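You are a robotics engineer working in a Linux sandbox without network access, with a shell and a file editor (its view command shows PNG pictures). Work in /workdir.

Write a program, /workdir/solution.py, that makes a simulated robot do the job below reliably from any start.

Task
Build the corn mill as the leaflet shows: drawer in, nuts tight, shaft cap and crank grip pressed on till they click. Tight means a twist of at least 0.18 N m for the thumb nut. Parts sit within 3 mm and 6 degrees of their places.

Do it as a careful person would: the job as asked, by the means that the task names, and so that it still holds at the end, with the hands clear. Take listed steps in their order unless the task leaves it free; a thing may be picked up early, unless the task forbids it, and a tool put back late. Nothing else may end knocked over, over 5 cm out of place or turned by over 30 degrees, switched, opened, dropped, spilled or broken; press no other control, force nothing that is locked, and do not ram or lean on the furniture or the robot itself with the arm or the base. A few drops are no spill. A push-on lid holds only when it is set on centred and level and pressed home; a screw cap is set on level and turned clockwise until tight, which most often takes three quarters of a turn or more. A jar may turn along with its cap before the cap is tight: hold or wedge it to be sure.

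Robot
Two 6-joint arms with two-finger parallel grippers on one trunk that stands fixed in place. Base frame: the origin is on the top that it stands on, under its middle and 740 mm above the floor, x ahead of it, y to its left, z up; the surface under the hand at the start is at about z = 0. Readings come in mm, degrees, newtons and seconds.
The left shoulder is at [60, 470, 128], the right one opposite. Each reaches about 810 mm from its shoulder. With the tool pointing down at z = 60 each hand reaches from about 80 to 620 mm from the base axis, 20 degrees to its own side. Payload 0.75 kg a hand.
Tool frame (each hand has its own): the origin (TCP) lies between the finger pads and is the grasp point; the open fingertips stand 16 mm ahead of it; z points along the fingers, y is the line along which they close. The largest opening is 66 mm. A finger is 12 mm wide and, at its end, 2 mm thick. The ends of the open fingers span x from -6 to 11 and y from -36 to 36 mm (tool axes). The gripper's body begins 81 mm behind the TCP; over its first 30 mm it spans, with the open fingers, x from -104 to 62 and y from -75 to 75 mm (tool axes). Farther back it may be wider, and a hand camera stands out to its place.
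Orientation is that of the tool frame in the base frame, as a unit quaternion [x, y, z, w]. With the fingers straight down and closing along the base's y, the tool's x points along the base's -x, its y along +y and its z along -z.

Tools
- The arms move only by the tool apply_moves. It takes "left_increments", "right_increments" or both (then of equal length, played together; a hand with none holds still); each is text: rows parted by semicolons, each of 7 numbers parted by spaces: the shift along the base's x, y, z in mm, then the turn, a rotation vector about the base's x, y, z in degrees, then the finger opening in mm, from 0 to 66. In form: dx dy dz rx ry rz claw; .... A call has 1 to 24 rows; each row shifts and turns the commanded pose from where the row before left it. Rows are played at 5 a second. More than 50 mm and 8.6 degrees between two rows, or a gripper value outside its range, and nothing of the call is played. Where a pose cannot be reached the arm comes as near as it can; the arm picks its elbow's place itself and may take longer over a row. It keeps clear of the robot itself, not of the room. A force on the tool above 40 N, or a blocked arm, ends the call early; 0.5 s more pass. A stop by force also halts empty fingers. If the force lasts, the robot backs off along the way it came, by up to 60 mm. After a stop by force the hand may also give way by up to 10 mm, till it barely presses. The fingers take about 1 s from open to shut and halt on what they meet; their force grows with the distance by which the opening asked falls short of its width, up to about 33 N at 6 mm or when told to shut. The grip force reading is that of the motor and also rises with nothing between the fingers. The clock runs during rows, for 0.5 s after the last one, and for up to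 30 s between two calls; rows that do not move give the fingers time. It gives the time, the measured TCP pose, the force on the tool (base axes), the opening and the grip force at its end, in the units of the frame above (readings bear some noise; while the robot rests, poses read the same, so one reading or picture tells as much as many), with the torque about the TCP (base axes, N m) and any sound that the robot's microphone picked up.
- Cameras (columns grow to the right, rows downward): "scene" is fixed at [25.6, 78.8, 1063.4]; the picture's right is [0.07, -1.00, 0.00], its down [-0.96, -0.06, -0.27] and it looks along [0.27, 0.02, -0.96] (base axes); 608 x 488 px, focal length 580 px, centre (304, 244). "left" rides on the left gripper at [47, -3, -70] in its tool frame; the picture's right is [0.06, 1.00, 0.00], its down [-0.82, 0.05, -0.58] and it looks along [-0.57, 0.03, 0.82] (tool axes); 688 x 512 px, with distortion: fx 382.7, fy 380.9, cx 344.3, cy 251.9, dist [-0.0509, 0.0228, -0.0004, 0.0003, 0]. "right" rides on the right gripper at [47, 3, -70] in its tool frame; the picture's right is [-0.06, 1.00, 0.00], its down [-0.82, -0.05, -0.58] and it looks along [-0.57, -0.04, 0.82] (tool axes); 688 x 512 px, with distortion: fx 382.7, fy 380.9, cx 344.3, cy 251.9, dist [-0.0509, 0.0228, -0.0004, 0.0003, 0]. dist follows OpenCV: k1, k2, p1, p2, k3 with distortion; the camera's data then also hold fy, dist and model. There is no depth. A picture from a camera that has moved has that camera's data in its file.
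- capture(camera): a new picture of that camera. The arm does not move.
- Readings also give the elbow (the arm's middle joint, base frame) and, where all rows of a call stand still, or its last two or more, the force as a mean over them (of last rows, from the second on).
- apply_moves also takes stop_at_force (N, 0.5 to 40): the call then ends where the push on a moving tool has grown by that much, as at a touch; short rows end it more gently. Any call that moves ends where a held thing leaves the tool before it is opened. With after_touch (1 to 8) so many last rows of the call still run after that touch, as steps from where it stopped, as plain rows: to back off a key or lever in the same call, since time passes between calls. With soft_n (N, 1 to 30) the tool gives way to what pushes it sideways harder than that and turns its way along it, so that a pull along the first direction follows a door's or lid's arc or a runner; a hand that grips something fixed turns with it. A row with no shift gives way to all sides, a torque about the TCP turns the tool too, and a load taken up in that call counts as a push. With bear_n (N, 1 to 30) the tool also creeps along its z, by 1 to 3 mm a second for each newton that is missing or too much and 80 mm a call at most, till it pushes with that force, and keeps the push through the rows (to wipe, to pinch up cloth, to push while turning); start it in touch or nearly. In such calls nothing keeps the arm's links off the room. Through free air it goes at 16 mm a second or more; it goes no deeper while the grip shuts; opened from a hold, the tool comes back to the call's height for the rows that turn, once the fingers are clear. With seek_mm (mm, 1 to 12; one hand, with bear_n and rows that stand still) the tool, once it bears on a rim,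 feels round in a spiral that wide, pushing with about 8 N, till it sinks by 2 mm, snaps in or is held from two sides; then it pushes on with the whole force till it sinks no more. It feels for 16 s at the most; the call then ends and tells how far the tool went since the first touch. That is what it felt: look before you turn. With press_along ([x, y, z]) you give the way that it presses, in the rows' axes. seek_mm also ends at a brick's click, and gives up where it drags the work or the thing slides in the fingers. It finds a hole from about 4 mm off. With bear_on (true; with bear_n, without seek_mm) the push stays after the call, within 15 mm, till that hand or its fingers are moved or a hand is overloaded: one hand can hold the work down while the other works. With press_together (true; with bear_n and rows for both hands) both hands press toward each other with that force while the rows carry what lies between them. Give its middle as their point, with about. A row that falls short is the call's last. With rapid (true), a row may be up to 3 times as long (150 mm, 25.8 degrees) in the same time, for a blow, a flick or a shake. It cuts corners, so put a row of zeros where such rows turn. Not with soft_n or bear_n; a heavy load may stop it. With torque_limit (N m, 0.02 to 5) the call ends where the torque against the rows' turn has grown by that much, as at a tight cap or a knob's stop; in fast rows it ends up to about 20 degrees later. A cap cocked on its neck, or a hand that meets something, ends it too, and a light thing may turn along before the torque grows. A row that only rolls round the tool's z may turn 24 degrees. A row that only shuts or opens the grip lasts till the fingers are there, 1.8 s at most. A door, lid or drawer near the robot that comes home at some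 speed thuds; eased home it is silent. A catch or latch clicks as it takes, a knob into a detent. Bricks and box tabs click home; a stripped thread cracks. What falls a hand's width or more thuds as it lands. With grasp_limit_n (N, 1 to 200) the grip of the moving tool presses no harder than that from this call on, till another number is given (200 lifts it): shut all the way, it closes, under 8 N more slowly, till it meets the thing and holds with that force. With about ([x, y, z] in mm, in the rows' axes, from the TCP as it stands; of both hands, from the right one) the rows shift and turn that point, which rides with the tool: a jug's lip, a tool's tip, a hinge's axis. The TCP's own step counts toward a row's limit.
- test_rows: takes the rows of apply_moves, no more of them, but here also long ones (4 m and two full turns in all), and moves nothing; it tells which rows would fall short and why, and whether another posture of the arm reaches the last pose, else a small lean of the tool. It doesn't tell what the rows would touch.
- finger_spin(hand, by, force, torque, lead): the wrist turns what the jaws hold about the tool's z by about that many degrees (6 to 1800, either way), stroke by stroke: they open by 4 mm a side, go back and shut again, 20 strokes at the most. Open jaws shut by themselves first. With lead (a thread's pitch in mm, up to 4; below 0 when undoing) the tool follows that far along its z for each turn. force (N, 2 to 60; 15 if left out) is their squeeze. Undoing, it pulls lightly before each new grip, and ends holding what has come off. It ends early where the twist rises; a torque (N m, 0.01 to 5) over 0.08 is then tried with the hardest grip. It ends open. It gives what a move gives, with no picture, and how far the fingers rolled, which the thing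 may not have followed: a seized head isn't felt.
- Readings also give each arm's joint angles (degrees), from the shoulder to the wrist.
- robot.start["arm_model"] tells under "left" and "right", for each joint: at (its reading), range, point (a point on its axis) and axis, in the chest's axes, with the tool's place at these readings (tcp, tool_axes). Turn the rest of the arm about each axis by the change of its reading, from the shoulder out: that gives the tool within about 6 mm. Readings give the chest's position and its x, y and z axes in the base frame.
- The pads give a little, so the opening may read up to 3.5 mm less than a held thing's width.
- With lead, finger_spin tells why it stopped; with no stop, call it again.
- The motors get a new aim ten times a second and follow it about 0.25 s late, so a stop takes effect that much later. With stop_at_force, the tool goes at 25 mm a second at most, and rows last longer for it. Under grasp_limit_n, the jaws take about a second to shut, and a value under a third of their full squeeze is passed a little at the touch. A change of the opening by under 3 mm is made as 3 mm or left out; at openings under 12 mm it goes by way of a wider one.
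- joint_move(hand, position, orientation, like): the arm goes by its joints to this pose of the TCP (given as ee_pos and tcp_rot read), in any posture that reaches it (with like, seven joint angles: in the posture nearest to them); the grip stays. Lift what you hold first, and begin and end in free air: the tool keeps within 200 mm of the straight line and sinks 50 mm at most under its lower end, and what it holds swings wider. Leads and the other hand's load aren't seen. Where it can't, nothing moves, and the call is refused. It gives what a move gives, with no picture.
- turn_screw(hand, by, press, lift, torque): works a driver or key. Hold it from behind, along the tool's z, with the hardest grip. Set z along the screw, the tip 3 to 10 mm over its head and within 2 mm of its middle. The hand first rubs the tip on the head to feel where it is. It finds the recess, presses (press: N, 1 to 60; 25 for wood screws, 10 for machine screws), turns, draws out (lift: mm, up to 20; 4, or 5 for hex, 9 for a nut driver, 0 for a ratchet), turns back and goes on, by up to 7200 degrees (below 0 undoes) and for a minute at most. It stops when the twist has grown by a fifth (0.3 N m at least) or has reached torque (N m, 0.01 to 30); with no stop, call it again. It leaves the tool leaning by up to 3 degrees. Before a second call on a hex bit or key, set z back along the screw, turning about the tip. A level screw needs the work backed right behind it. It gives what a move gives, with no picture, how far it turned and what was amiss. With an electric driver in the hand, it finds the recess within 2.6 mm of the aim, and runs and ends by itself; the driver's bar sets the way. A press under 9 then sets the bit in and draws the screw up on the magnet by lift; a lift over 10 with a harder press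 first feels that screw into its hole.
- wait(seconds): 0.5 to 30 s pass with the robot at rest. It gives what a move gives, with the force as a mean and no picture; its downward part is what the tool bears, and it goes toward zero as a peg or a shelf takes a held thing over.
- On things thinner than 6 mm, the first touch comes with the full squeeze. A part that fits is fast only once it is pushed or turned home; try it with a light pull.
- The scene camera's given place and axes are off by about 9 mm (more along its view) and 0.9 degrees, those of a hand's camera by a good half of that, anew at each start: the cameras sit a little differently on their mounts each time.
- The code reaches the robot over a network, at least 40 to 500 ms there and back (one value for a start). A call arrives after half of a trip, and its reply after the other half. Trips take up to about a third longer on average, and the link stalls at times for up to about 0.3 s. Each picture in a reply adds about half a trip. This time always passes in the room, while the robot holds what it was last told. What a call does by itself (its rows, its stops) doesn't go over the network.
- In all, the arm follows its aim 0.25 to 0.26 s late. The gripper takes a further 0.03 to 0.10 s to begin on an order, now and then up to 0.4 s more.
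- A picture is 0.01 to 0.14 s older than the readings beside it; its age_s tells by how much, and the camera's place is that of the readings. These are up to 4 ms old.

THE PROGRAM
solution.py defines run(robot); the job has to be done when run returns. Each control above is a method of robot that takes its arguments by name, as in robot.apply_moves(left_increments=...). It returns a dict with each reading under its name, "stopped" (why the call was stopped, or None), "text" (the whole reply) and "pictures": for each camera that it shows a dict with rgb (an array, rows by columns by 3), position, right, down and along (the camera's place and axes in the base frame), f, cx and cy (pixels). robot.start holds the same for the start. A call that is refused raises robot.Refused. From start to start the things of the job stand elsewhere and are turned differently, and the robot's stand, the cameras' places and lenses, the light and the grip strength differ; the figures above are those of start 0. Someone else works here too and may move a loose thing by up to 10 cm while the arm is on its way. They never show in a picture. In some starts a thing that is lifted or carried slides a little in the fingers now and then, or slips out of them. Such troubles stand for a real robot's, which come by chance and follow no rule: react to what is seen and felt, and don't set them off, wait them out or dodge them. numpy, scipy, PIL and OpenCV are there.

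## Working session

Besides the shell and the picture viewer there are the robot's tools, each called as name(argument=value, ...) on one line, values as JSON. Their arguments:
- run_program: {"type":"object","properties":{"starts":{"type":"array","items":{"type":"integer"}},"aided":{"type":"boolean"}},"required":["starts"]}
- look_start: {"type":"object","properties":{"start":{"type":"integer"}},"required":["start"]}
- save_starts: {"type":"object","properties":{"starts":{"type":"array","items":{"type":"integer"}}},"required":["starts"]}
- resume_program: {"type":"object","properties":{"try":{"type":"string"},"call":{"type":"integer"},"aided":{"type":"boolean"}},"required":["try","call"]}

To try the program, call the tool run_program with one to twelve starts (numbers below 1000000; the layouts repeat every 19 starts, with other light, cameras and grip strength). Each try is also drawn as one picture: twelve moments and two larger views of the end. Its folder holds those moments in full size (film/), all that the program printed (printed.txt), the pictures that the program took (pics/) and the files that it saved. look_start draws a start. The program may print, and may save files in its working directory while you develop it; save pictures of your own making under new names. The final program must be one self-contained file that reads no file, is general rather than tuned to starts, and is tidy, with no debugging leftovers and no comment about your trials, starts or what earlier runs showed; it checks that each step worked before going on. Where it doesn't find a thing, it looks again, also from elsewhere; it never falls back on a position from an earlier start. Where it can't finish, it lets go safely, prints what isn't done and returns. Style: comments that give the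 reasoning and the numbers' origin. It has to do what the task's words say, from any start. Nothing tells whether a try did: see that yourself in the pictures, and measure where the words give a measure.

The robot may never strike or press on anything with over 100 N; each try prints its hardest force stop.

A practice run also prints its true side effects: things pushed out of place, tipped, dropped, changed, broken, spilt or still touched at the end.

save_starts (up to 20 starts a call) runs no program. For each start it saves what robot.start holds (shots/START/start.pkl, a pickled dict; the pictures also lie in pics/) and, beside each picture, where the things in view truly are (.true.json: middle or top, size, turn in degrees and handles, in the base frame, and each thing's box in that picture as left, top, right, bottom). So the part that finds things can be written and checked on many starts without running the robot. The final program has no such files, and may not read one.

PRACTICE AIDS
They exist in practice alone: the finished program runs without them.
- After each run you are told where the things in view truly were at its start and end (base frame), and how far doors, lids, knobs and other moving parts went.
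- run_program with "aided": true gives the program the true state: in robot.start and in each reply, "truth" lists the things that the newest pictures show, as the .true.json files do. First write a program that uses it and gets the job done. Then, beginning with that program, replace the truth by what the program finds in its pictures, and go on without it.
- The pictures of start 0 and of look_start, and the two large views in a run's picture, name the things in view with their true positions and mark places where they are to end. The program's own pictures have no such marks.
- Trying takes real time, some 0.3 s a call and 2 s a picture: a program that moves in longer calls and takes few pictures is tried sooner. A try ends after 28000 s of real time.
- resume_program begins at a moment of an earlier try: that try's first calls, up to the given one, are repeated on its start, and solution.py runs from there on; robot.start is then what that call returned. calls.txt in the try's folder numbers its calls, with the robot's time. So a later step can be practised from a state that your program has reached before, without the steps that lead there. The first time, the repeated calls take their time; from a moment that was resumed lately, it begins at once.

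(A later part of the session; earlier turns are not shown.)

```bash
cd /workdir; cat src/00_head.txt src/40_parts.py src/50_arm.py src/55_room.py
```

```text
"""Builds the hand corn mill in the order of its leaflet.

The hand cameras find and measure all things by fitting the edges of solid models, whose sizes
were measured from pictures of the parts. The mill's body serves as a landmark on which each arm
learns the errors of its readings. The body is slid to where the left hand can work on it from
straight above; the right hand brings over the parts that the left one cannot reach. Each step is
checked by sight, touch or sound, and is begun anew when a part has slipped, fallen or been moved.
"""


# ------------------------------------------------------------------------------------ the mill's parts

ROD, ROD_TOP, PIN_TOP, DECK, THROW = 58.1, 184.0, 104.0, 75.5, 80.0
DECK_SHAPE = Shape([box(-73, 73, -67, 67, 66, DECK, crease=0.3),
                    Lathe([(30, DECK), (30, 83.5, 0.5), (25.3, 83.5, 0.5), (25.3, DECK, -1)], weight=0.5)])
BODY = Shape([
    DECK_SHAPE,
    box(-78, 78, -65, 73, 2, 13.5, bevel=3, foot=0.3, weight=0.6),
    box(-69.7, -53.3, -65, 65, 12.5, 67, crease=0.5, weight=0.6),
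    box(53.3, 69.7, -65, 65, 12.5, 67, crease=0.5, weight=0.6),
    box(-54, 54, 53, 65, 12.5, 67, weight=0),
    Lathe([(3.8, 73, -1), (3.8, PIN_TOP - 2), (2.3, PIN_TOP), (0, PIN_TOP)], weight=0.5),
    Line([(-69.7, 65, 13.5), (69.7, 65, 13.5)], (0, 1, 0), 0.5),
    *(Line([(s * 53.3, -65, 13.5), (s * 69.7, -65, 13.5)], (0, -1, 0), 0.5) for s in (-1, 1)),
    *(Line([(s * 69.7, -65, 13.5), (s * 69.7, 65, 13.5)], (s, 0, 0), 0.5) for s in (-1, 1)),
    *(Lathe([(3.8, DECK), (3.8, ROD_TOP - 2), (2.6, ROD_TOP), (0, ROD_TOP)], pose(at=(s * ROD, 0, 0))) for s in (-1, 1))])


def tube(radius, bore, height):
    return Lathe([(bore, 0, -1), (radius, 0), (radius, height, 0.5), (bore, height, 0.7), (bore, 0, -1)])


def pointing(at, yaw, lean=0.0, toward=None):
    """A tool pose with the fingers down and the camera looking along the bearing yaw. The
    fingertips are then swung out by lean, toward that bearing unless another is given."""
    out = heading(yaw if toward is None else toward)
    return pose(turn(lean * np.cross(out, UP)) @ turn([0, 0, yaw]) @ np.diag([-1.0, 1.0, -1.0]), at)


def pinch(at, yaw, lean=0.0, toward=None):
    """The tool pose that has the middle of the fingertips' ends at a point."""
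    return pointing(at, yaw, lean, toward) @ pose(at=(-3.5, 0, -16))


def round_holds(tips, step=15, leans=(0, 12, 24)):
    """Ways to take a turned part, with the fingertips `tips` above its foot. A leaning hand
    turns about a point 6 mm up the pads, so that they stay on the part."""
    return [pinch((0, 0, tips + 6), yaw, lean) @ pose(at=(0, 0, 6)) for lean in leans for yaw in range(0, 360, step)]


class Kind:
    """What is known of a part: its shape (origin at its foot, as it stands in the mill), the room
    that it takes (blocks: x, y, half length, half width, corner radius, top), the width at
    which it is held, the tool poses that hold it, and the turn after which it is the same again."""

    def __init__(self, name, shape, blocks, width=0.0, holds=(), period=360.0):
        self.name, self.shape, self.width, self.holds, self.period = name, shape, width, holds, period
        self.blocks = np.array(blocks, float).reshape(-1, 6)
        self.height, self.round = self.blocks[:, 5].max(), period < 20


def turned(name, solid, width, holds, period=15.0):
    return Kind(name, Shape([solid]), [(0, 0, 0, 0, *solid.rz.max(axis=0))], width, holds, period)


MILL = Kind("mill body", BODY, [(0, 4, 75, 66, 3, 13.5), (0, 0, 72, 66, 1, DECK), (0, 0, 0, 0, 30, 83.5),
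                                (0, 0, 0, 0, 3.8, PIN_TOP), (ROD, 0, 0, 0, 3.8, ROD_TOP), (-ROD, 0, 0, 0, 3.8, ROD_TOP)])
DRAWER = Kind("drawer", Shape([
    Shape([box(-51, 51, -47.3, 70.5, 0, 48.6, bevel=1.2, crease=0.2, foot=0.6)], hides=False),
    *(box(*wall, 0.5, 48.5, weight=0) for wall in ((-50, 50, -47, -44), (-50, 50, 66.5, 69.5), (-50, -47, -47, 69), (47, 50, -47, 69))),
    box(-50, 50, -47, 69, 0.5, 3.6, weight=0),
    *(Line([(-47, -44, z), (47, -44, z), (47, 66.5, z), (-47, 66.5, z), (-47, -44, z)], weight=0.5) for z in (3.7, 49)),
    Lathe([(4.3, 0), (4.3, 9, -1), (10.9, 10.5), (10.9, 19.7, 0.3), (8.2, 22.7), (0, 22.7)], pose(turn([90, 0, 0]), (0, -47, 26.4)))]),
    [(0, 11, 50, 58, 1, 49), (0, -59, 0, 0, 11, 36)], 4.0,
    [pinch((side * 23, -46, 25), 90 + side * 90) for side in (-1, 1)])
SPRING = turned("spring", Lathe([(5.1, 0, -1), (6.8, 0), (7.8, 1), (7.8, 13), (6.8, 14), (5.1, 13, 0.7), (5.1, 0, -1)]),
                15.6, round_holds(5))
SHAFT = Kind("burr shaft", Shape([Lathe([(0, 0), (15.1, 0), (8.6, 26.3, 0.5), (4.9, 26.3, -1), (4.9, 100.3), (4.3, 100.3, -1),
                                         (4.3, 113.7), (2.9, 113.7, -1), (2.9, 124.5), (1.9, 126), (0, 126)])]),
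             [(0, 0, 0, 0, 15, 27), (0, 0, 0, 0, 4.8, 126)], 7.2, round_holds(102.5), 15.0)
RING = turned("ring burr", Lathe([(16, 0, -1), (23.8, 0), (23.8, 40, 0.5), (18, 40, 0.4), (16, 38, 0.7), (16, 0, -1)]),
              47.6, round_holds(31))
HOPPER = Kind("hopper", Shape([Lathe([(24.5, 0, 0.5), (27.9, 0), (27.9, 32, -1), (43.6, 59), (43.6, 64, 0.3), (40.5, 64, 0.5),
                                      (40.5, 60, -1), (24.5, 32.3, 0.5), (24.5, 0, -1)])]),
              [(0, 0, 0, 0, 43.6, 64)], 4.5,
              [pinch(heading(side) * 34.2 + 44.3 * UP, side + way, 22.7, side + 180) for side in range(0, 360, 15) for way in (-90, 90)], 15.0)
PILLAR = turned("pillar", tube(7.9, 5.2, 78), 15.8, round_holds(61))
BRIDGE = Kind("bridge", Shape([box(-72, 72, -12, 12, 0, 12, crease=0.3, foot=0.6), Line(circle(0, 0, 12, 5.7)),
                               Line(circle(ROD, 0, 12, 4.9)), Line(circle(-ROD, 0, 12, 4.9))]),
              [(0, 0, 71, 11, 1, 12)], 24.0, [pinch((0, 0, 2.5), yaw) for yaw in (0, 180)], 180.0)
NUT = turned("thumb nut", tube(12.4, 4.1, 16), 25.0, [hold @ pose(at=(3.5, 0, 0)) for hold in round_holds(4)])
COLLAR = turned("collar", tube(16.7, 5.4, 22), 33.4, round_holds(8))
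CRANK = Kind("crank", Shape([
    Lathe([(0, 0), (10.9, 0), (10.9, 16, 0.4), (0, 16)]), Line(circle(0, 0, 16, 4.7, 6)),
    Prism([(5, 6.9), (5, -6.9)] + [(81 + 6.9 * np.sin(a), -6.9 * np.cos(a)) for a in np.radians(range(0, 181, 30))],
          0, 8, bevel=0.8, foot=0.6),
    Lathe([(3.9, 8), (3.9, 23), (3.2, 24), (0, 24)], pose(at=(THROW, 0, 0)))]),
    [(0, 0, 0, 0, 10.9, 16), (43, 0, 38, 0, 6.9, 8), (THROW, 0, 0, 0, 3.9, 24)], 21.8,
    [pointing((0, 0, 19.5), yaw) for yaw in (0, 180)])
GRIP = turned("crank grip", Lathe([(0, 0), (10.9, 0), (10.9, 18, -1), (15, 22), (15, 32, 0.3), (9, 37), (0, 37)]),
              30.0, round_holds(19))
CAP = turned("shaft cap", Lathe([(0, 0), (9, 0), (9, 13.2), (5, 17), (0, 17)]), 17.8, round_holds(4.5))


TRAY = Kind("tray", None, [(0, 0, 132, 92, 18, 12)], period=180.0)
TRAY_FLOOR = 4.0
PEG = Kind("peg", None, [(0, 0, 0, 0, 4, 15)])    # on the tray, one under each pillar
KIT = (DRAWER, SPRING, SHAFT, RING, HOPPER, PILLAR, PILLAR, BRIDGE, NUT, NUT, COLLAR, CRANK, GRIP, CAP)


# ------------------------------------------------------------------------------------------- arms

JOINTS = [0, 1, 3, 4, 5, 6]    # the third of the seven readings belongs to no joint


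class Trouble(Exception):
    """A step did not go as meant."""


class Chain:
    """An arm's kinematics, from the model that the robot gives at the start."""

    def __init__(self, start, hand):
        model = start["arm_model"][hand]
        chest = pose(np.array(start["chest axes"], float).T, start["chest position"])
        self.at, self.range = (np.array(model[k], float)[JOINTS] for k in ("at", "range"))
        self.points = carry(chest, np.array(model["point"])[JOINTS])
        self.axes = unit(np.array(model["axis"])[JOINTS] @ chest[:3, :3].T)
        u, _, v = np.linalg.svd(np.array(model["tool_axes"]).T)
        self.tool = chest @ pose(u @ v, model["tcp"])
        self.cross = np.array([np.cross(np.eye(3), a) for a in self.axes])

    def forward(self, q):
        """The tool's pose, how it moves with a degree of each joint, and where the joints are."""
        T, points, axes = np.eye(4), np.zeros((6, 3)), np.zeros((6, 3))
        for k, a in enumerate(np.radians(q - self.at)):
            points[k], axes[k] = T[:3, :3] @ self.points[k] + T[:3, 3], T[:3, :3] @ self.axes[k]
            rot = np.eye(3) + np.sin(a) * self.cross[k] + (1 - np.cos(a)) * self.cross[k] @ self.cross[k]
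            T = T @ pose(rot, self.points[k] - rot @ self.points[k])
        T = T @ self.tool
        return T, np.vstack([np.radians(np.cross(axes, T[:3, 3] - points).T), axes.T]), points

    def solve(self, goal, q):
        """The joint angles nearest to q that give this pose, or None."""
        for _ in range(40):
            T, slope, _ = self.forward(q)
            miss = gap(goal, T)
            if np.abs(miss).max() < 0.003:
                return wrap(q)
            step = np.linalg.solve(slope.T @ slope + 1e-4 * np.eye(6), slope.T @ miss)
            q = q + step * min(1.0, 15 / np.abs(step).max())
        return None


class Arm:
    """One arm. Its joints rest anywhere within a band of friction round their orders, so it keeps
    track of that band and orders each joint to the band's far side. `errors` holds what the
    pictures have told about the readings: six joint offsets and the camera's misplacement."""

    def __init__(self, robot, hand):
        self.robot, self.hand = robot, hand
        self.chain = Chain(robot.start, hand)
        self.shoulder = self.chain.points[1]
        self.errors = np.zeros(12)
        self.mount = None                                         # the camera's pose in the tool frame
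        self.held, self.hold = None, None                         # a thing, and its pose in the tool frame
        self.band = np.array([0.1, 0.7, 0.1, 0.15, 0.15, 0.1])    # half widths, degrees
        self.droop = np.zeros(6)                                  # the band's middle less the order
        self.snaps = 0                                            # how often something was heard to snap in
        self.take(robot.start)
        self.order, self.claw = self.q.copy(), min(self.width, 66.0)

    def take(self, reply):
        self.reply = reply
        self.snaps += any(word in str(reply.get("heard")) for word in ("snap", "click"))
        self.read = pose(Rotation.from_quat(reply[self.hand + "_tcp_rot"]).as_matrix(), reply[self.hand + "_ee_pos"])
        self.width = reply[self.hand + "_grip_width"]
        self.force = np.array(reply[self.hand + "_force"], float)
        self.twist = reply[self.hand + "_wrist_torque"][2]
        # The TCP's place is read more finely than the joints, so it refines them.
        q = np.array(reply[self.hand + "_joint angles"], float)[JOINTS]
        T, slope, _ = self.chain.forward(q)
        self.q = q + np.linalg.pinv(slope[:3]) @ (self.read[:3, 3] - T[:3, 3])
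        return reply

    def truly(self, q):
        """Where the tool is when the joints read q."""
        return self.chain.forward(q + self.errors[:6])[0] @ nudged(np.eye(4), self.errors[6:])

    @property
    def tool(self):
        return self.truly(self.q)

    def range_to(self, point):
        return float(np.linalg.norm((point - self.shoulder)[:2]))

    def joints_for(self, goal, stretch=594.0):
        """The readings at which the tool has this pose, or None. The wrist, 200 mm behind the TCP,
        is kept within `stretch` of the shoulder; the straight arm would give 606 mm."""
        wrist = carry(goal, (0, 0, -200))
        if np.linalg.norm(wrist - self.shoulder) > stretch or self.range_to(wrist) < 110:
            return None
        # Start from an elbow-up posture that faces the goal.
        near = np.array([bearing(wrist - self.shoulder) * self.chain.axes[0, 2], 0, 80, 0, 80, 0.0])
        T, slope, _ = self.chain.forward(near)
        near[5] = gap(goal, T)[3:] @ slope[3:, 5]
        q = self.chain.solve(goal @ inverse(nudged(np.eye(4), self.errors[6:])), near)
        if q is None:
            return None
        q = q - self.errors[:6]
        inside = np.all((q > self.chain.range[:, 0] + 4) & (q < self.chain.range[:, 1] - 4))
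        return q if inside and q[4] > 15 else None

    def call(self, name, **arguments):
        try:
            return self.take(getattr(self.robot, name)(**arguments))
        except self.robot.Refused as refusal:
            self.order = self.q - self.droop
            raise Trouble(f"the robot refused a move: {refusal}") from refusal

    def play(self, steps, claw=None, **options):
        """Play rows of six numbers each; tell why they were stopped, if they were."""
        self.claw = self.claw if claw is None else float(np.clip(claw, 0, 66))
        rows = [" ".join(f"{x:.3f}" for x in (*step, self.claw)) for step in steps]
        for k in range(0, len(rows), 24):
            reply = self.call("apply_moves", **{self.hand + "_increments": ";".join(rows[k:k + 24])}, **options)
            if reply["stopped"]:
                note("stopped", reply["stopped"], self.width, self.force)
                self.order = self.q.copy()
                if self.held is not None:
                    self.call("wait", seconds=1.0)    # time for the fingers to shut, if they are empty
                break
        if self.held is not None and self.claw == 0 and self.width < 0.8:
            thing, self.held = self.held, None
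            thing.place = self.tool @ self.hold
            thing.lose()
            raise Trouble(f"the {thing.kind.name} slipped out of the {self.hand} hand")
        return reply["stopped"]

    def between(self, a, b, shares):
        """Poses on the way from joints a to joints b. The TCP goes straight, and the tool turns as
        it would if all joints moved evenly, which keeps the wrist within its range."""
        first, last = (self.chain.forward(q)[0][:3, 3] for q in (a, b))
        return [pose(self.chain.forward(a + s * (b - a))[0][:3, :3], first + s * (last - first)) for s in shares]

    def steer(self, q, pace=45.0, learn=True, **options):
        """Go to where the joints read q, easing in and out, by `pace` mm a row at most."""
        way = np.where(np.abs(q - self.q) > 0.04, np.sign(q - self.q), 0)
        order = np.where(way != 0, q - self.droop + way * self.band, self.order)
        marks = self.between(self.order, order, np.linspace(0, 1, 9))
        steps = np.array([gap(b, a) for a, b in zip(marks, marks[1:])]).reshape(8, 2, 3)
        length, angle = 8 * np.linalg.norm(steps, axis=2).max(axis=0)
        s = np.linspace(0, 1, 2 + int(1.5 * max(length / pace, angle / 8.2)))
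        poses = self.between(self.order, order, s * s * (3 - 2 * s))
        before, self.order = self.q, order
        stopped = self.play([gap(b, a) for a, b in zip(poses, poses[1:])] + [np.zeros(6)], **options)
        if learn and not stopped:
            self.learn(before, way)
        return stopped

    def learn(self, before, way):
        lag = self.q - self.order
        moved = (self.q - before) * way > 0.05
        middle = np.where(moved, lag + way * self.band, np.clip(self.droop, lag - self.band, lag + self.band))
        # After a long move the load is a new one; after a short one half the miss is chance.
        self.droop = self.droop + (middle - self.droop) * (1.0 if np.abs(self.q - before).max() > 6 else 0.5)

    def move(self, goal, pace=45.0, **options):
        q = self.joints_for(goal, 601.0)
        if q is None:
            raise Trouble(f"the {self.hand} hand cannot reach {np.round(goal[:3, 3])}")
        return self.steer(q, pace, **options)

    def go(self, goal, pace=45.0, **options):
        """A move that has to run to its end."""
        stopped = self.move(goal, pace, **options)
        if stopped:
            raise Trouble(f"the {self.hand} hand was stopped: {stopped}")

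    def settle(self, goal, point=(0, 0, 16), within=0.6, tries=6):
        """Creep up to a pose till a point of the tool frame is that near its place, sideways."""
        for _ in range(tries):
            miss = carry(goal, point) - carry(self.tool, point)
            if np.hypot(*miss[:2]) < within and abs(miss[2]) < 1 + within and np.abs(gap(goal, self.tool)[3:]).max() < 0.4 + within / 2:
                break
            self.go(goal, 20)

    def advance(self, goal, way, step, give, press=False, learn=True):
        """Go on to a pose in short steps along `way`; with `press`, till something bears against
        the hand. Tell how far short of the pose it came. The arm gives by about 1 mm a newton,
        so it is taken as held up once it lags by `give` mm."""
        lead = left = (goal - self.tool)[:3, 3] @ way
        while True:
            lead, droop = max(lead - step, -give - 3 if press else min(-1.0, lead - 2)), self.droop
            self.go(shifted(goal, -lead * way), 14, learn=learn)
            left = (goal - self.tool)[:3, 3] @ way
            if left - lead > 2:
                self.droop = droop
            if left - lead > give or left < (-3 if press else 1) or lead <= -give - 3:
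                return left

    def relax(self):
        """Stop pushing: order the joints to where they are."""
        poses = self.between(self.order, self.q - self.droop, (0, 0.5, 1))
        self.order = self.q - self.droop
        self.play([gap(b, a) for a, b in zip(poses, poses[1:])])

    def roll(self, angle, step=23.5, **options):
        """Turn the hand about its own axis, by the last joint alone."""
        rows = max(1, int(np.ceil(abs(angle) / step)))
        axis = self.chain.forward(self.order)[1][3:, 5]
        self.order = self.order + np.r_[np.zeros(5), angle]
        return self.play([np.r_[0, 0, 0, axis * angle / rows]] * rows + [np.zeros(6)], **options)

    def grip(self, claw):
        self.play([np.zeros(6)], claw)
        return self.width


# -------------------------------------------------------------------------------------- clearance

# Blocks are rows of x, y, yaw, half length, half width, corner radius and top.
MAST = [(0, 0, 0, 0, 0, 52, 70), (0, 0, 0, 0, 0, 34, 130), (-35, 0, 0, 0, 0, 30, 240), (-80, 0, 0, 0, 0, 30, 700)]


class Thing:
    """One real part or tray: where it was last seen, and whether it sits in the mill."""

    def __init__(self, kind, place=None):
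        self.kind, self.place = kind, place
        self.seat = None       # its pose in the mill, once it is on it
        self.rest = None       # where it stood last on the table
        self.haunt = None      # once it is lost, a block within which it will be

    @property
    def fitted(self):
        return self.seat is not None

    @property
    def upright(self):
        return lean_of(self.place) < 20

    def lose(self, top=0.0):
        wide = np.linalg.norm(skin(self.kind)[:, :2], axis=1).max()
        self.haunt = np.array([*self.at[:2], 0, 0, 0, 100 + wide, max(top, self.kind.height + 4, min(2 * wide, 90))])
        self.place = self.seat = None

    @property
    def at(self):
        return self.place[:3, 3]

    def seen_as(self):
        return self.kind.shape.at(self.place)

    def blocks(self, place=None):
        place = self.place if place is None else place
        b = self.kind.blocks
        if place is None:
            return np.array([(0, 0, 0, 0, 0, 999, self.kind.height + 4) if self.haunt is None else self.haunt])
        if lean_of(place) > 20:
            # Lying, it is covered by discs.
            p = carry(place, skin(self.kind))
            return np.c_[p[:, :2], np.zeros((len(p), 3)), np.full(len(p), 4.0), p[:, 2]]
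        p = carry(place, np.c_[b[:, :2], b[:, 5]])
        return np.c_[p[:, :2], np.full(len(b), yaw_of(place)), b[:, 2:5], p[:, 2]]


@functools.lru_cache(None)
def skin(kind):
    """Points round a part's blocks, from its foot to their tops."""
    out = []
    for x, y, a, b, r, top in kind.blocks:
        us, vs = (np.linspace(-h, h, 1 + int(np.ceil(h / 6))) for h in (a, b))
        edge = [(u, v) for u in us for v in vs if abs(u) == a or abs(v) == b]
        ring = circle(0, 0, 0, r, max(4, int(r / 1.5)))[:-1, :2]
        flat = (np.array(edge)[:, None] + ring).reshape(-1, 2) + (x, y)
        out += [np.c_[flat, np.full(len(flat), z)] for z in np.linspace(0, top, 2 + int(top / 35))]
    return np.vstack(out)


@functools.lru_cache(None)
def hand_skin(width):
    """Points on the underside of a hand (tool frame): the wedge-shaped fingers, the rail that
    they run on, the housing beyond it and the camera before it."""
    def sheet(x0, x1, y, z):
        return [(u, v, z) for u in np.linspace(x0, x1, 1 + int((x1 - x0) / 9)) for v in np.linspace(-y, y, 1 + int(y / 4.5))]
    points = sheet(-35, 30, 76, -81) + sheet(-105, -35, 30, -81) + sheet(36, 63, 16, -58)
    for up in (0, 5, 10, 17, 25, 35, 45, 55, 70, 85):
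        for x in np.linspace(max(-2 - 0.37 * up, -30), min(9 + 0.22 * up, 25), 3 + up // 15):
            points += [(x, side * (width / 2 + y), 16 - up) for side in (-1, 1) for y in (0, min(2 + 0.44 * up, 38))]
    return np.array(points)


def rooms(points, blocks):
    """How far each point stays clear of the blocks (below 0: it lies in one)."""
    d = points[..., None, :2] - blocks[:, :2]
    c, s = np.cos(np.radians(blocks[:, 2])), np.sin(np.radians(blocks[:, 2]))
    u = np.abs(d[..., 0] * c + d[..., 1] * s) - blocks[:, 3]
    v = np.abs(d[..., 1] * c - d[..., 0] * s) - blocks[:, 4]
    beside = np.hypot(np.maximum(u, 0), np.maximum(v, 0)) + np.minimum(np.maximum(u, v), 0) - blocks[:, 5]
    return np.maximum(beside, points[..., None, 2] - blocks[:, 6]).min(axis=-1, initial=np.inf)


def room(points, blocks):
    return float(rooms(points, blocks).min())


def table_room(points, blocks):
    """The same along the table, whatever the heights."""
    return rooms(points * (1, 1, 0) - 999 * UP, blocks)


def grid(xs, ys):
    return np.array([(x, y, 0.0) for x in xs for y in ys])


def arm_room(arm, q, blocks):
    """The same for the wrist and the forearm, taken as 45 mm thick round their middle line."""
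    T, _, joints = arm.chain.forward(q + arm.errors[:6])
    line = np.vstack([np.linspace(joints[2], joints[4], 12), np.linspace(joints[4], carry(T, (0, 0, -130)), 4)])
    return room(line, blocks) - 45
```

```bash
cd /workdir; cat src/60_survey.py src/70_bench.py src/72_look.py
```

```text
# ------------------------------------------------------------------------------------ calibration

# How far the readings may be off: the six joints (degrees), then the camera's place on the hand.
ERROR_DOUBT = np.array([1.5, 0.8, 1.0, 4.0, 2.0, 3.5, 1.5, 1.0, 1.5, 0.5, 0.5, 0.6])
# What is left of a hand's pose error once those are known (play and flex), mm and degrees.
LEFT_OVER = np.array([0.4, 0.4, 0.4, 0.1, 0.1, 0.1])


def lever(arm):
    """How a step of a rigid thing at one point shows at another, `arm` away."""
    M = np.eye(6)
    M[:3, 3:] = -np.radians(np.cross(np.eye(3), arm))
    return M


class Mark:
    """A thing that stands still on a level top, at a known height, and serves as a landmark."""

    def __init__(self, place, height=0.0):
        self.place, self.height = place, height


class Survey:
    """Finds the arms' reading errors together with the landmarks' places: a landmark has to come
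    out level, on the table and at one place from wherever either hand sees it."""

    def __init__(self, arms):
        self.arms, self.marks, self.sightings = list(arms), [], []
        self.doubt = np.diag(np.tile(ERROR_DOUBT, 2) ** 2)

    def slope(self, arm, q, point):
        """How something seen at a point moves with that arm's errors."""
        T, joints, _ = arm.chain.forward(q + arm.errors[:6])
        return lever(point - T[:3, 3]) @ np.c_[joints, np.kron(np.eye(2), T[:3, :3])]

    def unsure(self, arm, point):
        """The covariance of the pose that this arm's camera would now give for a thing at point."""
        k = 12 * self.arms.index(arm)
        slope, move = self.slope(arm, arm.q, point), lever(point - arm.tool[:3, 3])
        return slope @ self.doubt[k:k + 12, k:k + 12] @ slope.T + move @ np.diag(LEFT_OVER ** 2) @ move.T

    def add(self, view, mark, found):
        if mark not in self.marks:
            self.marks.append(mark)
        move = lever(found.place[:3, 3] - view.tool[:3, 3])
        weight = np.linalg.inv(np.linalg.inv(found.known + 1e-6 * np.eye(6)) + move @ np.diag(LEFT_OVER ** 2) @ move.T)
        self.sightings.append((view.arm, view.q, inverse(view.tool) @ found.place, weight, mark))
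        for _ in range(3):
            self.improve()

    def improve(self):
        size = 24 + 6 * len(self.marks)
        prior = np.r_[np.tile(ERROR_DOUBT, 2), np.tile([300, 300, 0.3, 0.08, 0.08, 300], len(self.marks))] ** -2.0
        now = np.concatenate([a.errors for a in self.arms] + [
            np.r_[0, 0, m.place[2, 3] - m.height, swing(UP, m.place[:3, 2])] for m in self.marks])
        normal, pull = np.diag(prior), prior * now
        for arm, q, relative, weight, mark in self.sightings:
            seen = arm.truly(q) @ relative
            miss, slope = gap(seen, mark.place), np.zeros((6, size))
            a, m = 12 * self.arms.index(arm), 24 + 6 * self.marks.index(mark)
            slope[:, a:a + 12], slope[:, m:m + 6] = self.slope(arm, q, seen[:3, 3]), -np.eye(6)
            # A sighting that fits much worse than it should counts for less.
            weight = weight / max(1.0, np.sqrt(miss @ weight @ miss) / 4)
            normal += slope.T @ weight @ slope
            pull += slope.T @ weight @ miss
        self.doubt = np.linalg.inv(normal)
        step = -self.doubt @ pull
        for k, arm in enumerate(self.arms):
            arm.errors = arm.errors + step[12 * k:12 * k + 12]
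        for k, mark in enumerate(self.marks):
            mark.place = nudged(mark.place, step[24 + 6 * k:30 + 6 * k])


def snap(arm):
    """A picture from a hand's camera, placed by that arm's corrected pose."""
    picture = arm.robot.capture(camera=arm.hand)["pictures"][arm.hand]
    if arm.mount is None:
        arm.mount = find_mount(arm, picture)
    view = View(picture, arm.tool @ arm.mount)
    view.arm, view.q, view.tool = arm, arm.q, arm.tool
    hide_fingers(view, view.tool, arm.width)
    return view


def find_mount(arm, picture):
    """The camera's place on the hand, from where it sees the fingers. It is given least well
    along its view, so that depth is searched."""
    given = inverse(arm.read) @ View(picture).place
    view, shape = View(picture, given), fingers(arm.width)
    tries = [slide(view, shape, pose(at=given[:3, 2] * depth), 12, blur=2) for depth in range(-18, 19, 4)]
    found = fit([view], shape, np.eye(4), [6, 6, 6, 0.3, 0.3, 0.3], start=max(tries, key=lambda t: t[1])[0])
    return inverse(found.place) @ given


def lock_on(view, shape, core, guess, doubt, reach, behind=(), good=0.7):
    """Fit a big shape whose pose is known only roughly: first its core is slid over the picture,
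    under a few leans, since the camera itself may lean by some degrees more than is read."""
    best = Fit(guess)
    for lean in ((0, 0), (4, 0), (-4, 0), (0, 4), (0, -4)):
        leaned = nudged(guess, np.r_[0, 0, 0, lean, 0], guess[:3, 3] + DECK * UP)
        start = slide(view, core, leaned, reach, behind, (-6, 0, 6), 2)[0]
        found = fit([view], shape, guess, doubt, behind, (12, 10, 8, 5, 3, 2), start, 7)
        best = max(best, found, key=lambda f: f.share)
        if best.share > good:
            break
    return fit([view], shape, guess, doubt, behind, (3, 2), best.place)


# ------------------------------------------------------------------------------- getting about

def drawn_back(tool, rise):
    """A pose `rise` higher, to which the fingers slide along their pads."""
    along = UP - tool[:3, 1] * tool[2, 1]
    return shifted(tool, along * rise / along[2])


def raised(arm, tool, height):
    """That pose at no less than this height, drawn in or out as far as the arm's reach demands."""
    if height <= tool[2, 3]:
        return tool
    inward = unit((arm.shoulder - tool[:3, 3]) * (1, 1, 0))
    for back in (0, 10, 20, 30, 45, 60, -20, -40, -70):
        up = shifted(tool, (height - tool[2, 3]) * UP + back * inward)
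        if arm.joints_for(up) is not None:
            return up
    raise Trouble(f"the {arm.hand} hand cannot rise to {height:.0f} mm")


class Bench:
    """The two arms and all that stands between them."""

    def __init__(self, robot):
        self.robot = robot
        self.arms = self.left, self.right = Arm(robot, "left"), Arm(robot, "right")
        self.mill = Thing(MILL)
        self.trays = [Thing(TRAY), Thing(TRAY)]    # right, left
        self.parts, self.pegs = [Thing(kind) for kind in KIT], []

    def blocks(self, *without):
        """All that is in the way, but for some things and what the hands hold."""
        rows = [MAST] + [[(*arm.shoulder[:2], 0, 0, 0, 105, 40), (*arm.shoulder[:2], 0, 0, 0, 70, 170)] for arm in self.arms]
        tray = self.trays[1].place
        if tray is not None:
            # The leaflet stands just behind the drawer's tray and leans back.
            back = heading(wrap(yaw_of(tray), 180))
            rows.append([(*(tray[:3, 3] + (212 + 0.25 * z) * back)[:2], bearing(back), 50, 230, 0, z + 60) for z in range(0, 300, 60)])
        without += (self.left.held, self.right.held)
        return np.vstack(rows + [t.blocks() for t in [self.mill] + self.trays + self.pegs + self.parts if t not in without])

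    def floor(self, points):
        """The height of what things stand on there."""
        trays = np.vstack([np.zeros((0, 7))] + [t.blocks() for t in self.trays if t.place is not None])
        return TRAY_FLOOR * (table_room(points, trays) < -3)

    @staticmethod
    def clear(arm, tool, width, blocks, load=None):
        """How much room a hand at this pose would have; far below 0 if it is out of reach."""
        q = arm.joints_for(tool, 597.0)
        if q is None:
            return -999.0
        points = carry(tool, hand_skin(round(width)) if load is None else np.vstack([hand_skin(round(width)), load]))
        near = blocks[np.hypot(*(blocks[:, :2] - tool[:2, 3]).T) < 190 + blocks[:, 3:6].sum(axis=1)]
        return min(room(points, near), arm_room(arm, q, blocks))

    def route(self, arm, goal, width):
        """Poses that lead up, over and down to the goal, as low and straight as leaves a finger's
        width of room. Where there is not that much, the roomiest way is taken."""
        start, blocks = arm.tool, self.blocks()
        load = None if arm.held is None else carry(arm.hold, skin(arm.held.kind))

        def room_along(stops, least):
            space = 12.0
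            for ends in zip(stops, stops[1:]):
                a, b = (arm.q if T is start else arm.joints_for(T, 601.0) for T in ends)
                if a is None or b is None:
                    return -999.0
                count = 3 + int(max(np.linalg.norm(gap(*ends)[:3]) / 20, abs(a[5] - b[5]) / 14))
                for T in arm.between(a + arm.errors[:6], b + arm.errors[:6], np.linspace(0, 1, count)[1:-1]):
                    lowest = min(carry(T, p)[:, 2].min() for p in (hand_skin(round(width)), load) if p is not None)
                    space = min(space, lowest, self.clear(arm, T, width, blocks, load))
                    if space <= least:
                        return space
            return space

        best = (1.0, None)
        for swerve in (0, -110, 110):
            for height in np.arange(min(start[2, 3], goal[2, 3]), 400, 16):
                try:
                    stops = [raised(arm, T, height) for T in (start, goal)]
                except Trouble:
                    continue
                if swerve:
                    ends = [arm.q if T is start else arm.joints_for(T, 601.0) for T in stops]
                    if any(q is None for q in ends):
                        continue
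                    middle = arm.between(*(q + arm.errors[:6] for q in ends), [0.5])[0]
                    stops.insert(1, shifted(middle, swerve * unit((middle[:3, 3] - arm.shoulder) * (1, 1, 0))))
                space = room_along(stops, best[0])
                if space > best[0]:
                    best = (space, stops)
                if space >= 12:
                    return stops
        return best[1]

    def rise(self, arm):
        """Go straight up till the hand, and what it holds, is clear of everything."""
        blocks = self.blocks()
        load = None if arm.held is None else carry(arm.hold, skin(arm.held.kind))
        stops = [T for T in (shifted(arm.tool, z * UP) for z in range(0, 170, 6)) if arm.joints_for(T, 597.0) is not None]
        free = next((T for T in stops if self.clear(arm, T, arm.width, blocks, load) > 3), None)
        if free is not None and free[2, 3] > arm.tool[2, 3] + 1:
            arm.go(shifted(free, 4 * UP), 20, learn=False)

    def travel(self, arm, goal, claw=None):
        self.rise(arm)
        stops = None if arm.joints_for(goal, 601.0) is None else self.route(arm, goal, max(arm.width, claw or 0))
        if stops is None:
            raise Trouble(f"the {arm.hand} hand has no free way to {np.round(goal[:3, 3])}")
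        pace = 45 if arm.held is None else 32
        if np.abs(gap(stops[0], arm.tool)).max() > 4:
            arm.go(stops[0], pace)
        for stop in stops[1:]:
            if np.abs(gap(stop, goal)).max() > 4:
                arm.go(stop, pace, claw=claw)
        arm.go(goal, pace, claw=claw)

    def clear_for(self, arm):
        """Take the other hand out of this one's way, to its own side."""
        other = self.right if arm is self.left else self.left
        side = np.sign(other.shoulder[1])
        if other.tool[1, 3] * side < 310 or other.tool[2, 3] < 190:
            self.travel(other, pointing((250, 350 * side, 270), -30 * side))


# ---------------------------------------------------------------------------------------- looking

def doubt_at(place, pivot, along, about):
    """The covariance of a pose that may be off along and about the axes of `pivot`."""
    M = lever(place[:3, 3] - pivot[:3, 3]) @ np.kron(np.eye(2), pivot[:3, :3])
    return M @ np.diag(np.r_[along, about] ** 2.0) @ M.T


def levelled(place, z=None):
    return upright(*place[:2, 3], place[2, 3] if z is None else z, yaw_of(place))


def moved_on_top(guess, found, kind):
    """The guess, shifted and turned on its level top as the found pose is."""
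    spin = 0 if kind.round and abs(guess[2, 2]) > 0.9 else gap(found, guess)[5]
    return pose(turn(spin * UP) @ guess[:3, :3], (*found[:2, 3], guess[2, 3]))


def colour_share(view, kind, place):
    pixels = view.pixels_of(kind.shape, place)
    return view.read(view.coloured(LOOKS[kind][0]), pixels).mean() if len(pixels) else 0.0


class Lookout(Bench):
    """Measures things that are about where they are expected."""

    def __init__(self, robot):
        super().__init__(robot)
        self.survey, self.mark = Survey(self.arms), None

    def view_of(self, arm, point, side=0.0, drop=200.0):
        """A pose, `drop` above a point, from which the hand's camera shows it just below the
        fingertips, or farther up between them where the arm cannot get that near."""
        out, blocks = bearing(point - arm.shoulder) + side, self.blocks()
        for back in (0, 20, 40, 70, 100, 140, -40, -80):
            for lean in (0, 12, 24):
                tool = pointing(point + drop * UP - (0.43 * drop + back + 3.5 * lean) * heading(out), out, lean)
                if arm.joints_for(tool) is not None and self.clear(arm, tool, 66, blocks) > 15:
                    return tool
        return None

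    def look_at(self, arm, point, side=0.0, drop=200.0):
        """A picture of a point, or None if the hand cannot get to see it from that side."""
        tool = self.view_of(arm, point, side, drop)
        if tool is None:
            return None
        self.clear_for(arm)
        self.rise(arm)
        if self.route(arm, tool, 66) is None:
            return None
        self.travel(arm, tool, 66 if arm.held is None else None)
        return snap(arm)

    def screens(self, view, *without):
        """The shapes that may hide something in this picture."""
        held = view.arm.held
        things = [t for t in [self.mill] + self.parts if (t.fitted or t is self.mill) and t.place is not None and t not in without]
        shapes = [t.seen_as() for t in things if np.linalg.norm((t.at - view.eye)[:2]) < 400]
        return shapes + ([] if held is None or held in without else [held.kind.shape.at(view.tool @ view.arm.hold)])

    def put_mill(self, place):
        for part in self.parts:
            if part.seat is not None:
                part.place = place @ part.seat
        self.mill.place = place

    def lose_mill(self):
        self.mill.lose(max([ROD_TOP] + [part.blocks()[:, 6].max() for part in self.parts if part.fitted]))

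    def mill_shapes(self):
        """The body, and its deck alone, each with the parts on it as things that merely hide."""
        fitted = [part.kind.shape.at(part.seat, 0.0) for part in self.parts if part.fitted]
        return Shape([BODY] + fitted), Shape([DECK_SHAPE] + fitted)

    def sight_mill(self, view, loose=False):
        """Measure the mill's body in a picture, which also teaches the arm its reading errors.
        Tell whether it was there, or None if the picture could not show enough of it."""
        guess, (body, deck) = self.mill.place if self.mark is None else self.mark.place, self.mill_shapes()
        behind = self.screens(view, self.mill, *(part for part in self.parts if part.fitted))
        if len(view.outline(body, guess, behind, 4.0)[0]) < 45:
            return None
        doubt = 4 * self.survey.unsure(view.arm, guess[:3, 3]) + np.diag([1.5, 1.5, 0.5, 0.2, 0.2, 1.0]) ** 2
        found = Fit(guess) if loose else fit([view], body, guess, doubt, behind, (8, 5, 3, 2))
        if found.share < 0.6:
            found = lock_on(view, body, deck, guess, doubt + np.diag([30, 30, 0, 0, 0, 10]) ** 2, 45, behind)
        note("mill", found.share, found.count, gap(found.place, guess), view=view, items=[(body, found.place, behind)])
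        if found.share < 0.55 or found.count < 25:
            return False
        off = gap(found.place, guess)
        if self.mark is None or off @ np.linalg.solve(doubt, off) > 12:
            self.mark = Mark(levelled(found.place, 0.0))    # it stands somewhere new
        self.survey.add(view, self.mark, found)
        # The picture moves with the arm's corrected pose. The mill is then taken just as this
        # picture shows it, which leaves the arm's play out of the moves that follow.
        self.put_mill(view.arm.tool @ inverse(view.tool) @ found.place)
        view.tool, view.place = view.arm.tool, view.arm.tool @ view.arm.mount
        return True

    def checked(self, view):
        """That picture, after the mill has been measured anew in it, if it shows."""
        if self.sight_mill(view) is False:
            self.lose_mill()
            raise Trouble("the mill is not where it was")
        return view

    def mill_picture(self, arm):
        return self.checked(snap(arm))

    def study_mill(self, arm, sides, loose=False):
        """Measure the mill from several sides; tell in how many pictures it was found."""
        seen = 0
        for side in sides:
            view = self.look_at(arm, self.mill.at + 60 * UP, side, 215)
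            seen += view is not None and bool(self.sight_mill(view, loose and not seen))
        return seen

    def sight(self, view, thing, reach=14.0):
        """Measure a loose thing that is about where it was seen last."""
        guess, shape = thing.place, thing.kind.shape
        beside = [t for t in self.parts if t.place is not None and not t.fitted and t not in (thing, view.arm.held)]
        behind = self.screens(view, thing) + [t.seen_as() for t in beside if np.linalg.norm(t.at - thing.at) < 110]
        start = slide(view, shape, guess, reach, behind, (0,) if thing.kind.round and thing.upright else (-6, 0, 6))[0]
        doubt = self.survey.unsure(view.arm, guess[:3, 3]) + np.diag([reach, reach, 0.5, 0.3, 0.3, 6.0]) ** 2
        found = fit([view], shape, guess, doubt, behind, (6, 4, 3, 2), start, size_doubt=0.01)
        colour = colour_share(view, thing.kind, found.place)
        note("sight " + thing.kind.name, found.share, found.count, gap(found.place, guess), colour, view=view, items=[(shape, found.place, behind)])
        # White on cream, or wood on wood, shows few edges; the right colour then makes up for some.
        if found.share < 0.42 - 0.12 * (colour > 0.6) or found.count < 12:
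            return False
        thing.place = moved_on_top(guess, found.place, thing.kind)
        thing.place[2, 3] = found.place[2, 3]
        return True

    def sight_held(self, view):
        """Measure how the held thing lies between the fingers; tell whether it was seen there."""
        arm = view.arm
        shape, guess = arm.held.kind.shape, view.tool @ arm.hold
        pads, behind = view.tool @ pose(at=(3, 0, 10)), self.screens(view, arm.held)
        doubt = doubt_at(guess, pads, (1.5, 0.7, 1.0), (1.0, 1.5, 1.0))
        found = fit([view], shape, guess, doubt, behind, (8, 5, 3, 2, 2), size_doubt=0.01)
        doubt = doubt_at(guess, pads, (5.0, 1.5, 6.0), (3.0, 12.0, 3.0))
        for tip, swung in [(0, 0), (4, 0), (-4, 0)] + [(0, way * angle) for angle in (6, 13, 21, 30) for way in (-1, 1)]:
            if found.share > 0.6:
                break
            # It may have slid or swung in the grip.
            start = nudged(guess, np.r_[0, 0, 0, pads[:3, :2] @ (tip, swung)], pads[:3, 3])
            other = fit([view], shape, guess, doubt, behind, (8, 5, 3, 2, 2), slide(view, shape, start, 12, behind)[0], size_doubt=0.01)
            # Swung out of sight, a few edges would make a large share; so more of them must be met.
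            if other.share > found.share + 0.12 and other.count > found.count:
                found = other
        note("held " + arm.held.kind.name, found.share, found.count, arm.width, gap(inverse(view.tool) @ found.place, arm.hold), view=view, items=[(shape, found.place, behind)])
        if found.share > 0.35:
            arm.hold = inverse(view.tool) @ found.place
        return found.share > 0.35

    def check_held(self, view):
        if not self.sight_held(view):
            raise Trouble(f"the {view.arm.held.kind.name} is not seen between the fingers")

    def sight_fitted(self, view, thing):
        """The best fit of a part on its pin, at its seat or stuck above it."""
        guess, behind, shape = thing.place, self.screens(view, thing), thing.kind.shape
        doubt = np.diag([1.0, 1.0, 6.0, 2.0, 2.0, 3.0]) ** 2
        tries = [fit([view], shape, guess, doubt, behind, (5, 3, 2), shifted(guess, z * UP), size_doubt=0.01) for z in (0, 4, 8, 13, 19, 26)]
        found = max(tries, key=lambda f: f.share - 0.008 * abs(f.place[2, 3] - guess[2, 3]))
        note("fitted " + thing.kind.name, found.share, found.count, gap(found.place, guess), view=view, items=[(shape, found.place, behind)])
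        return found

    def best_of(self, view, thing, places):
        """Which of some places a picture agrees with best for a thing, and how well."""
        behind, scores = self.screens(view, thing), []
        for place in places:
            points, runs, weights = view.outline(thing.kind.shape, place, behind, 3.0)
            scores.append(view.agreement(carry(place, points), runs @ place[:3, :3].T, weights, 0.8) * (len(points) > 20))
        return int(np.argmax(scores)), max(scores)
```

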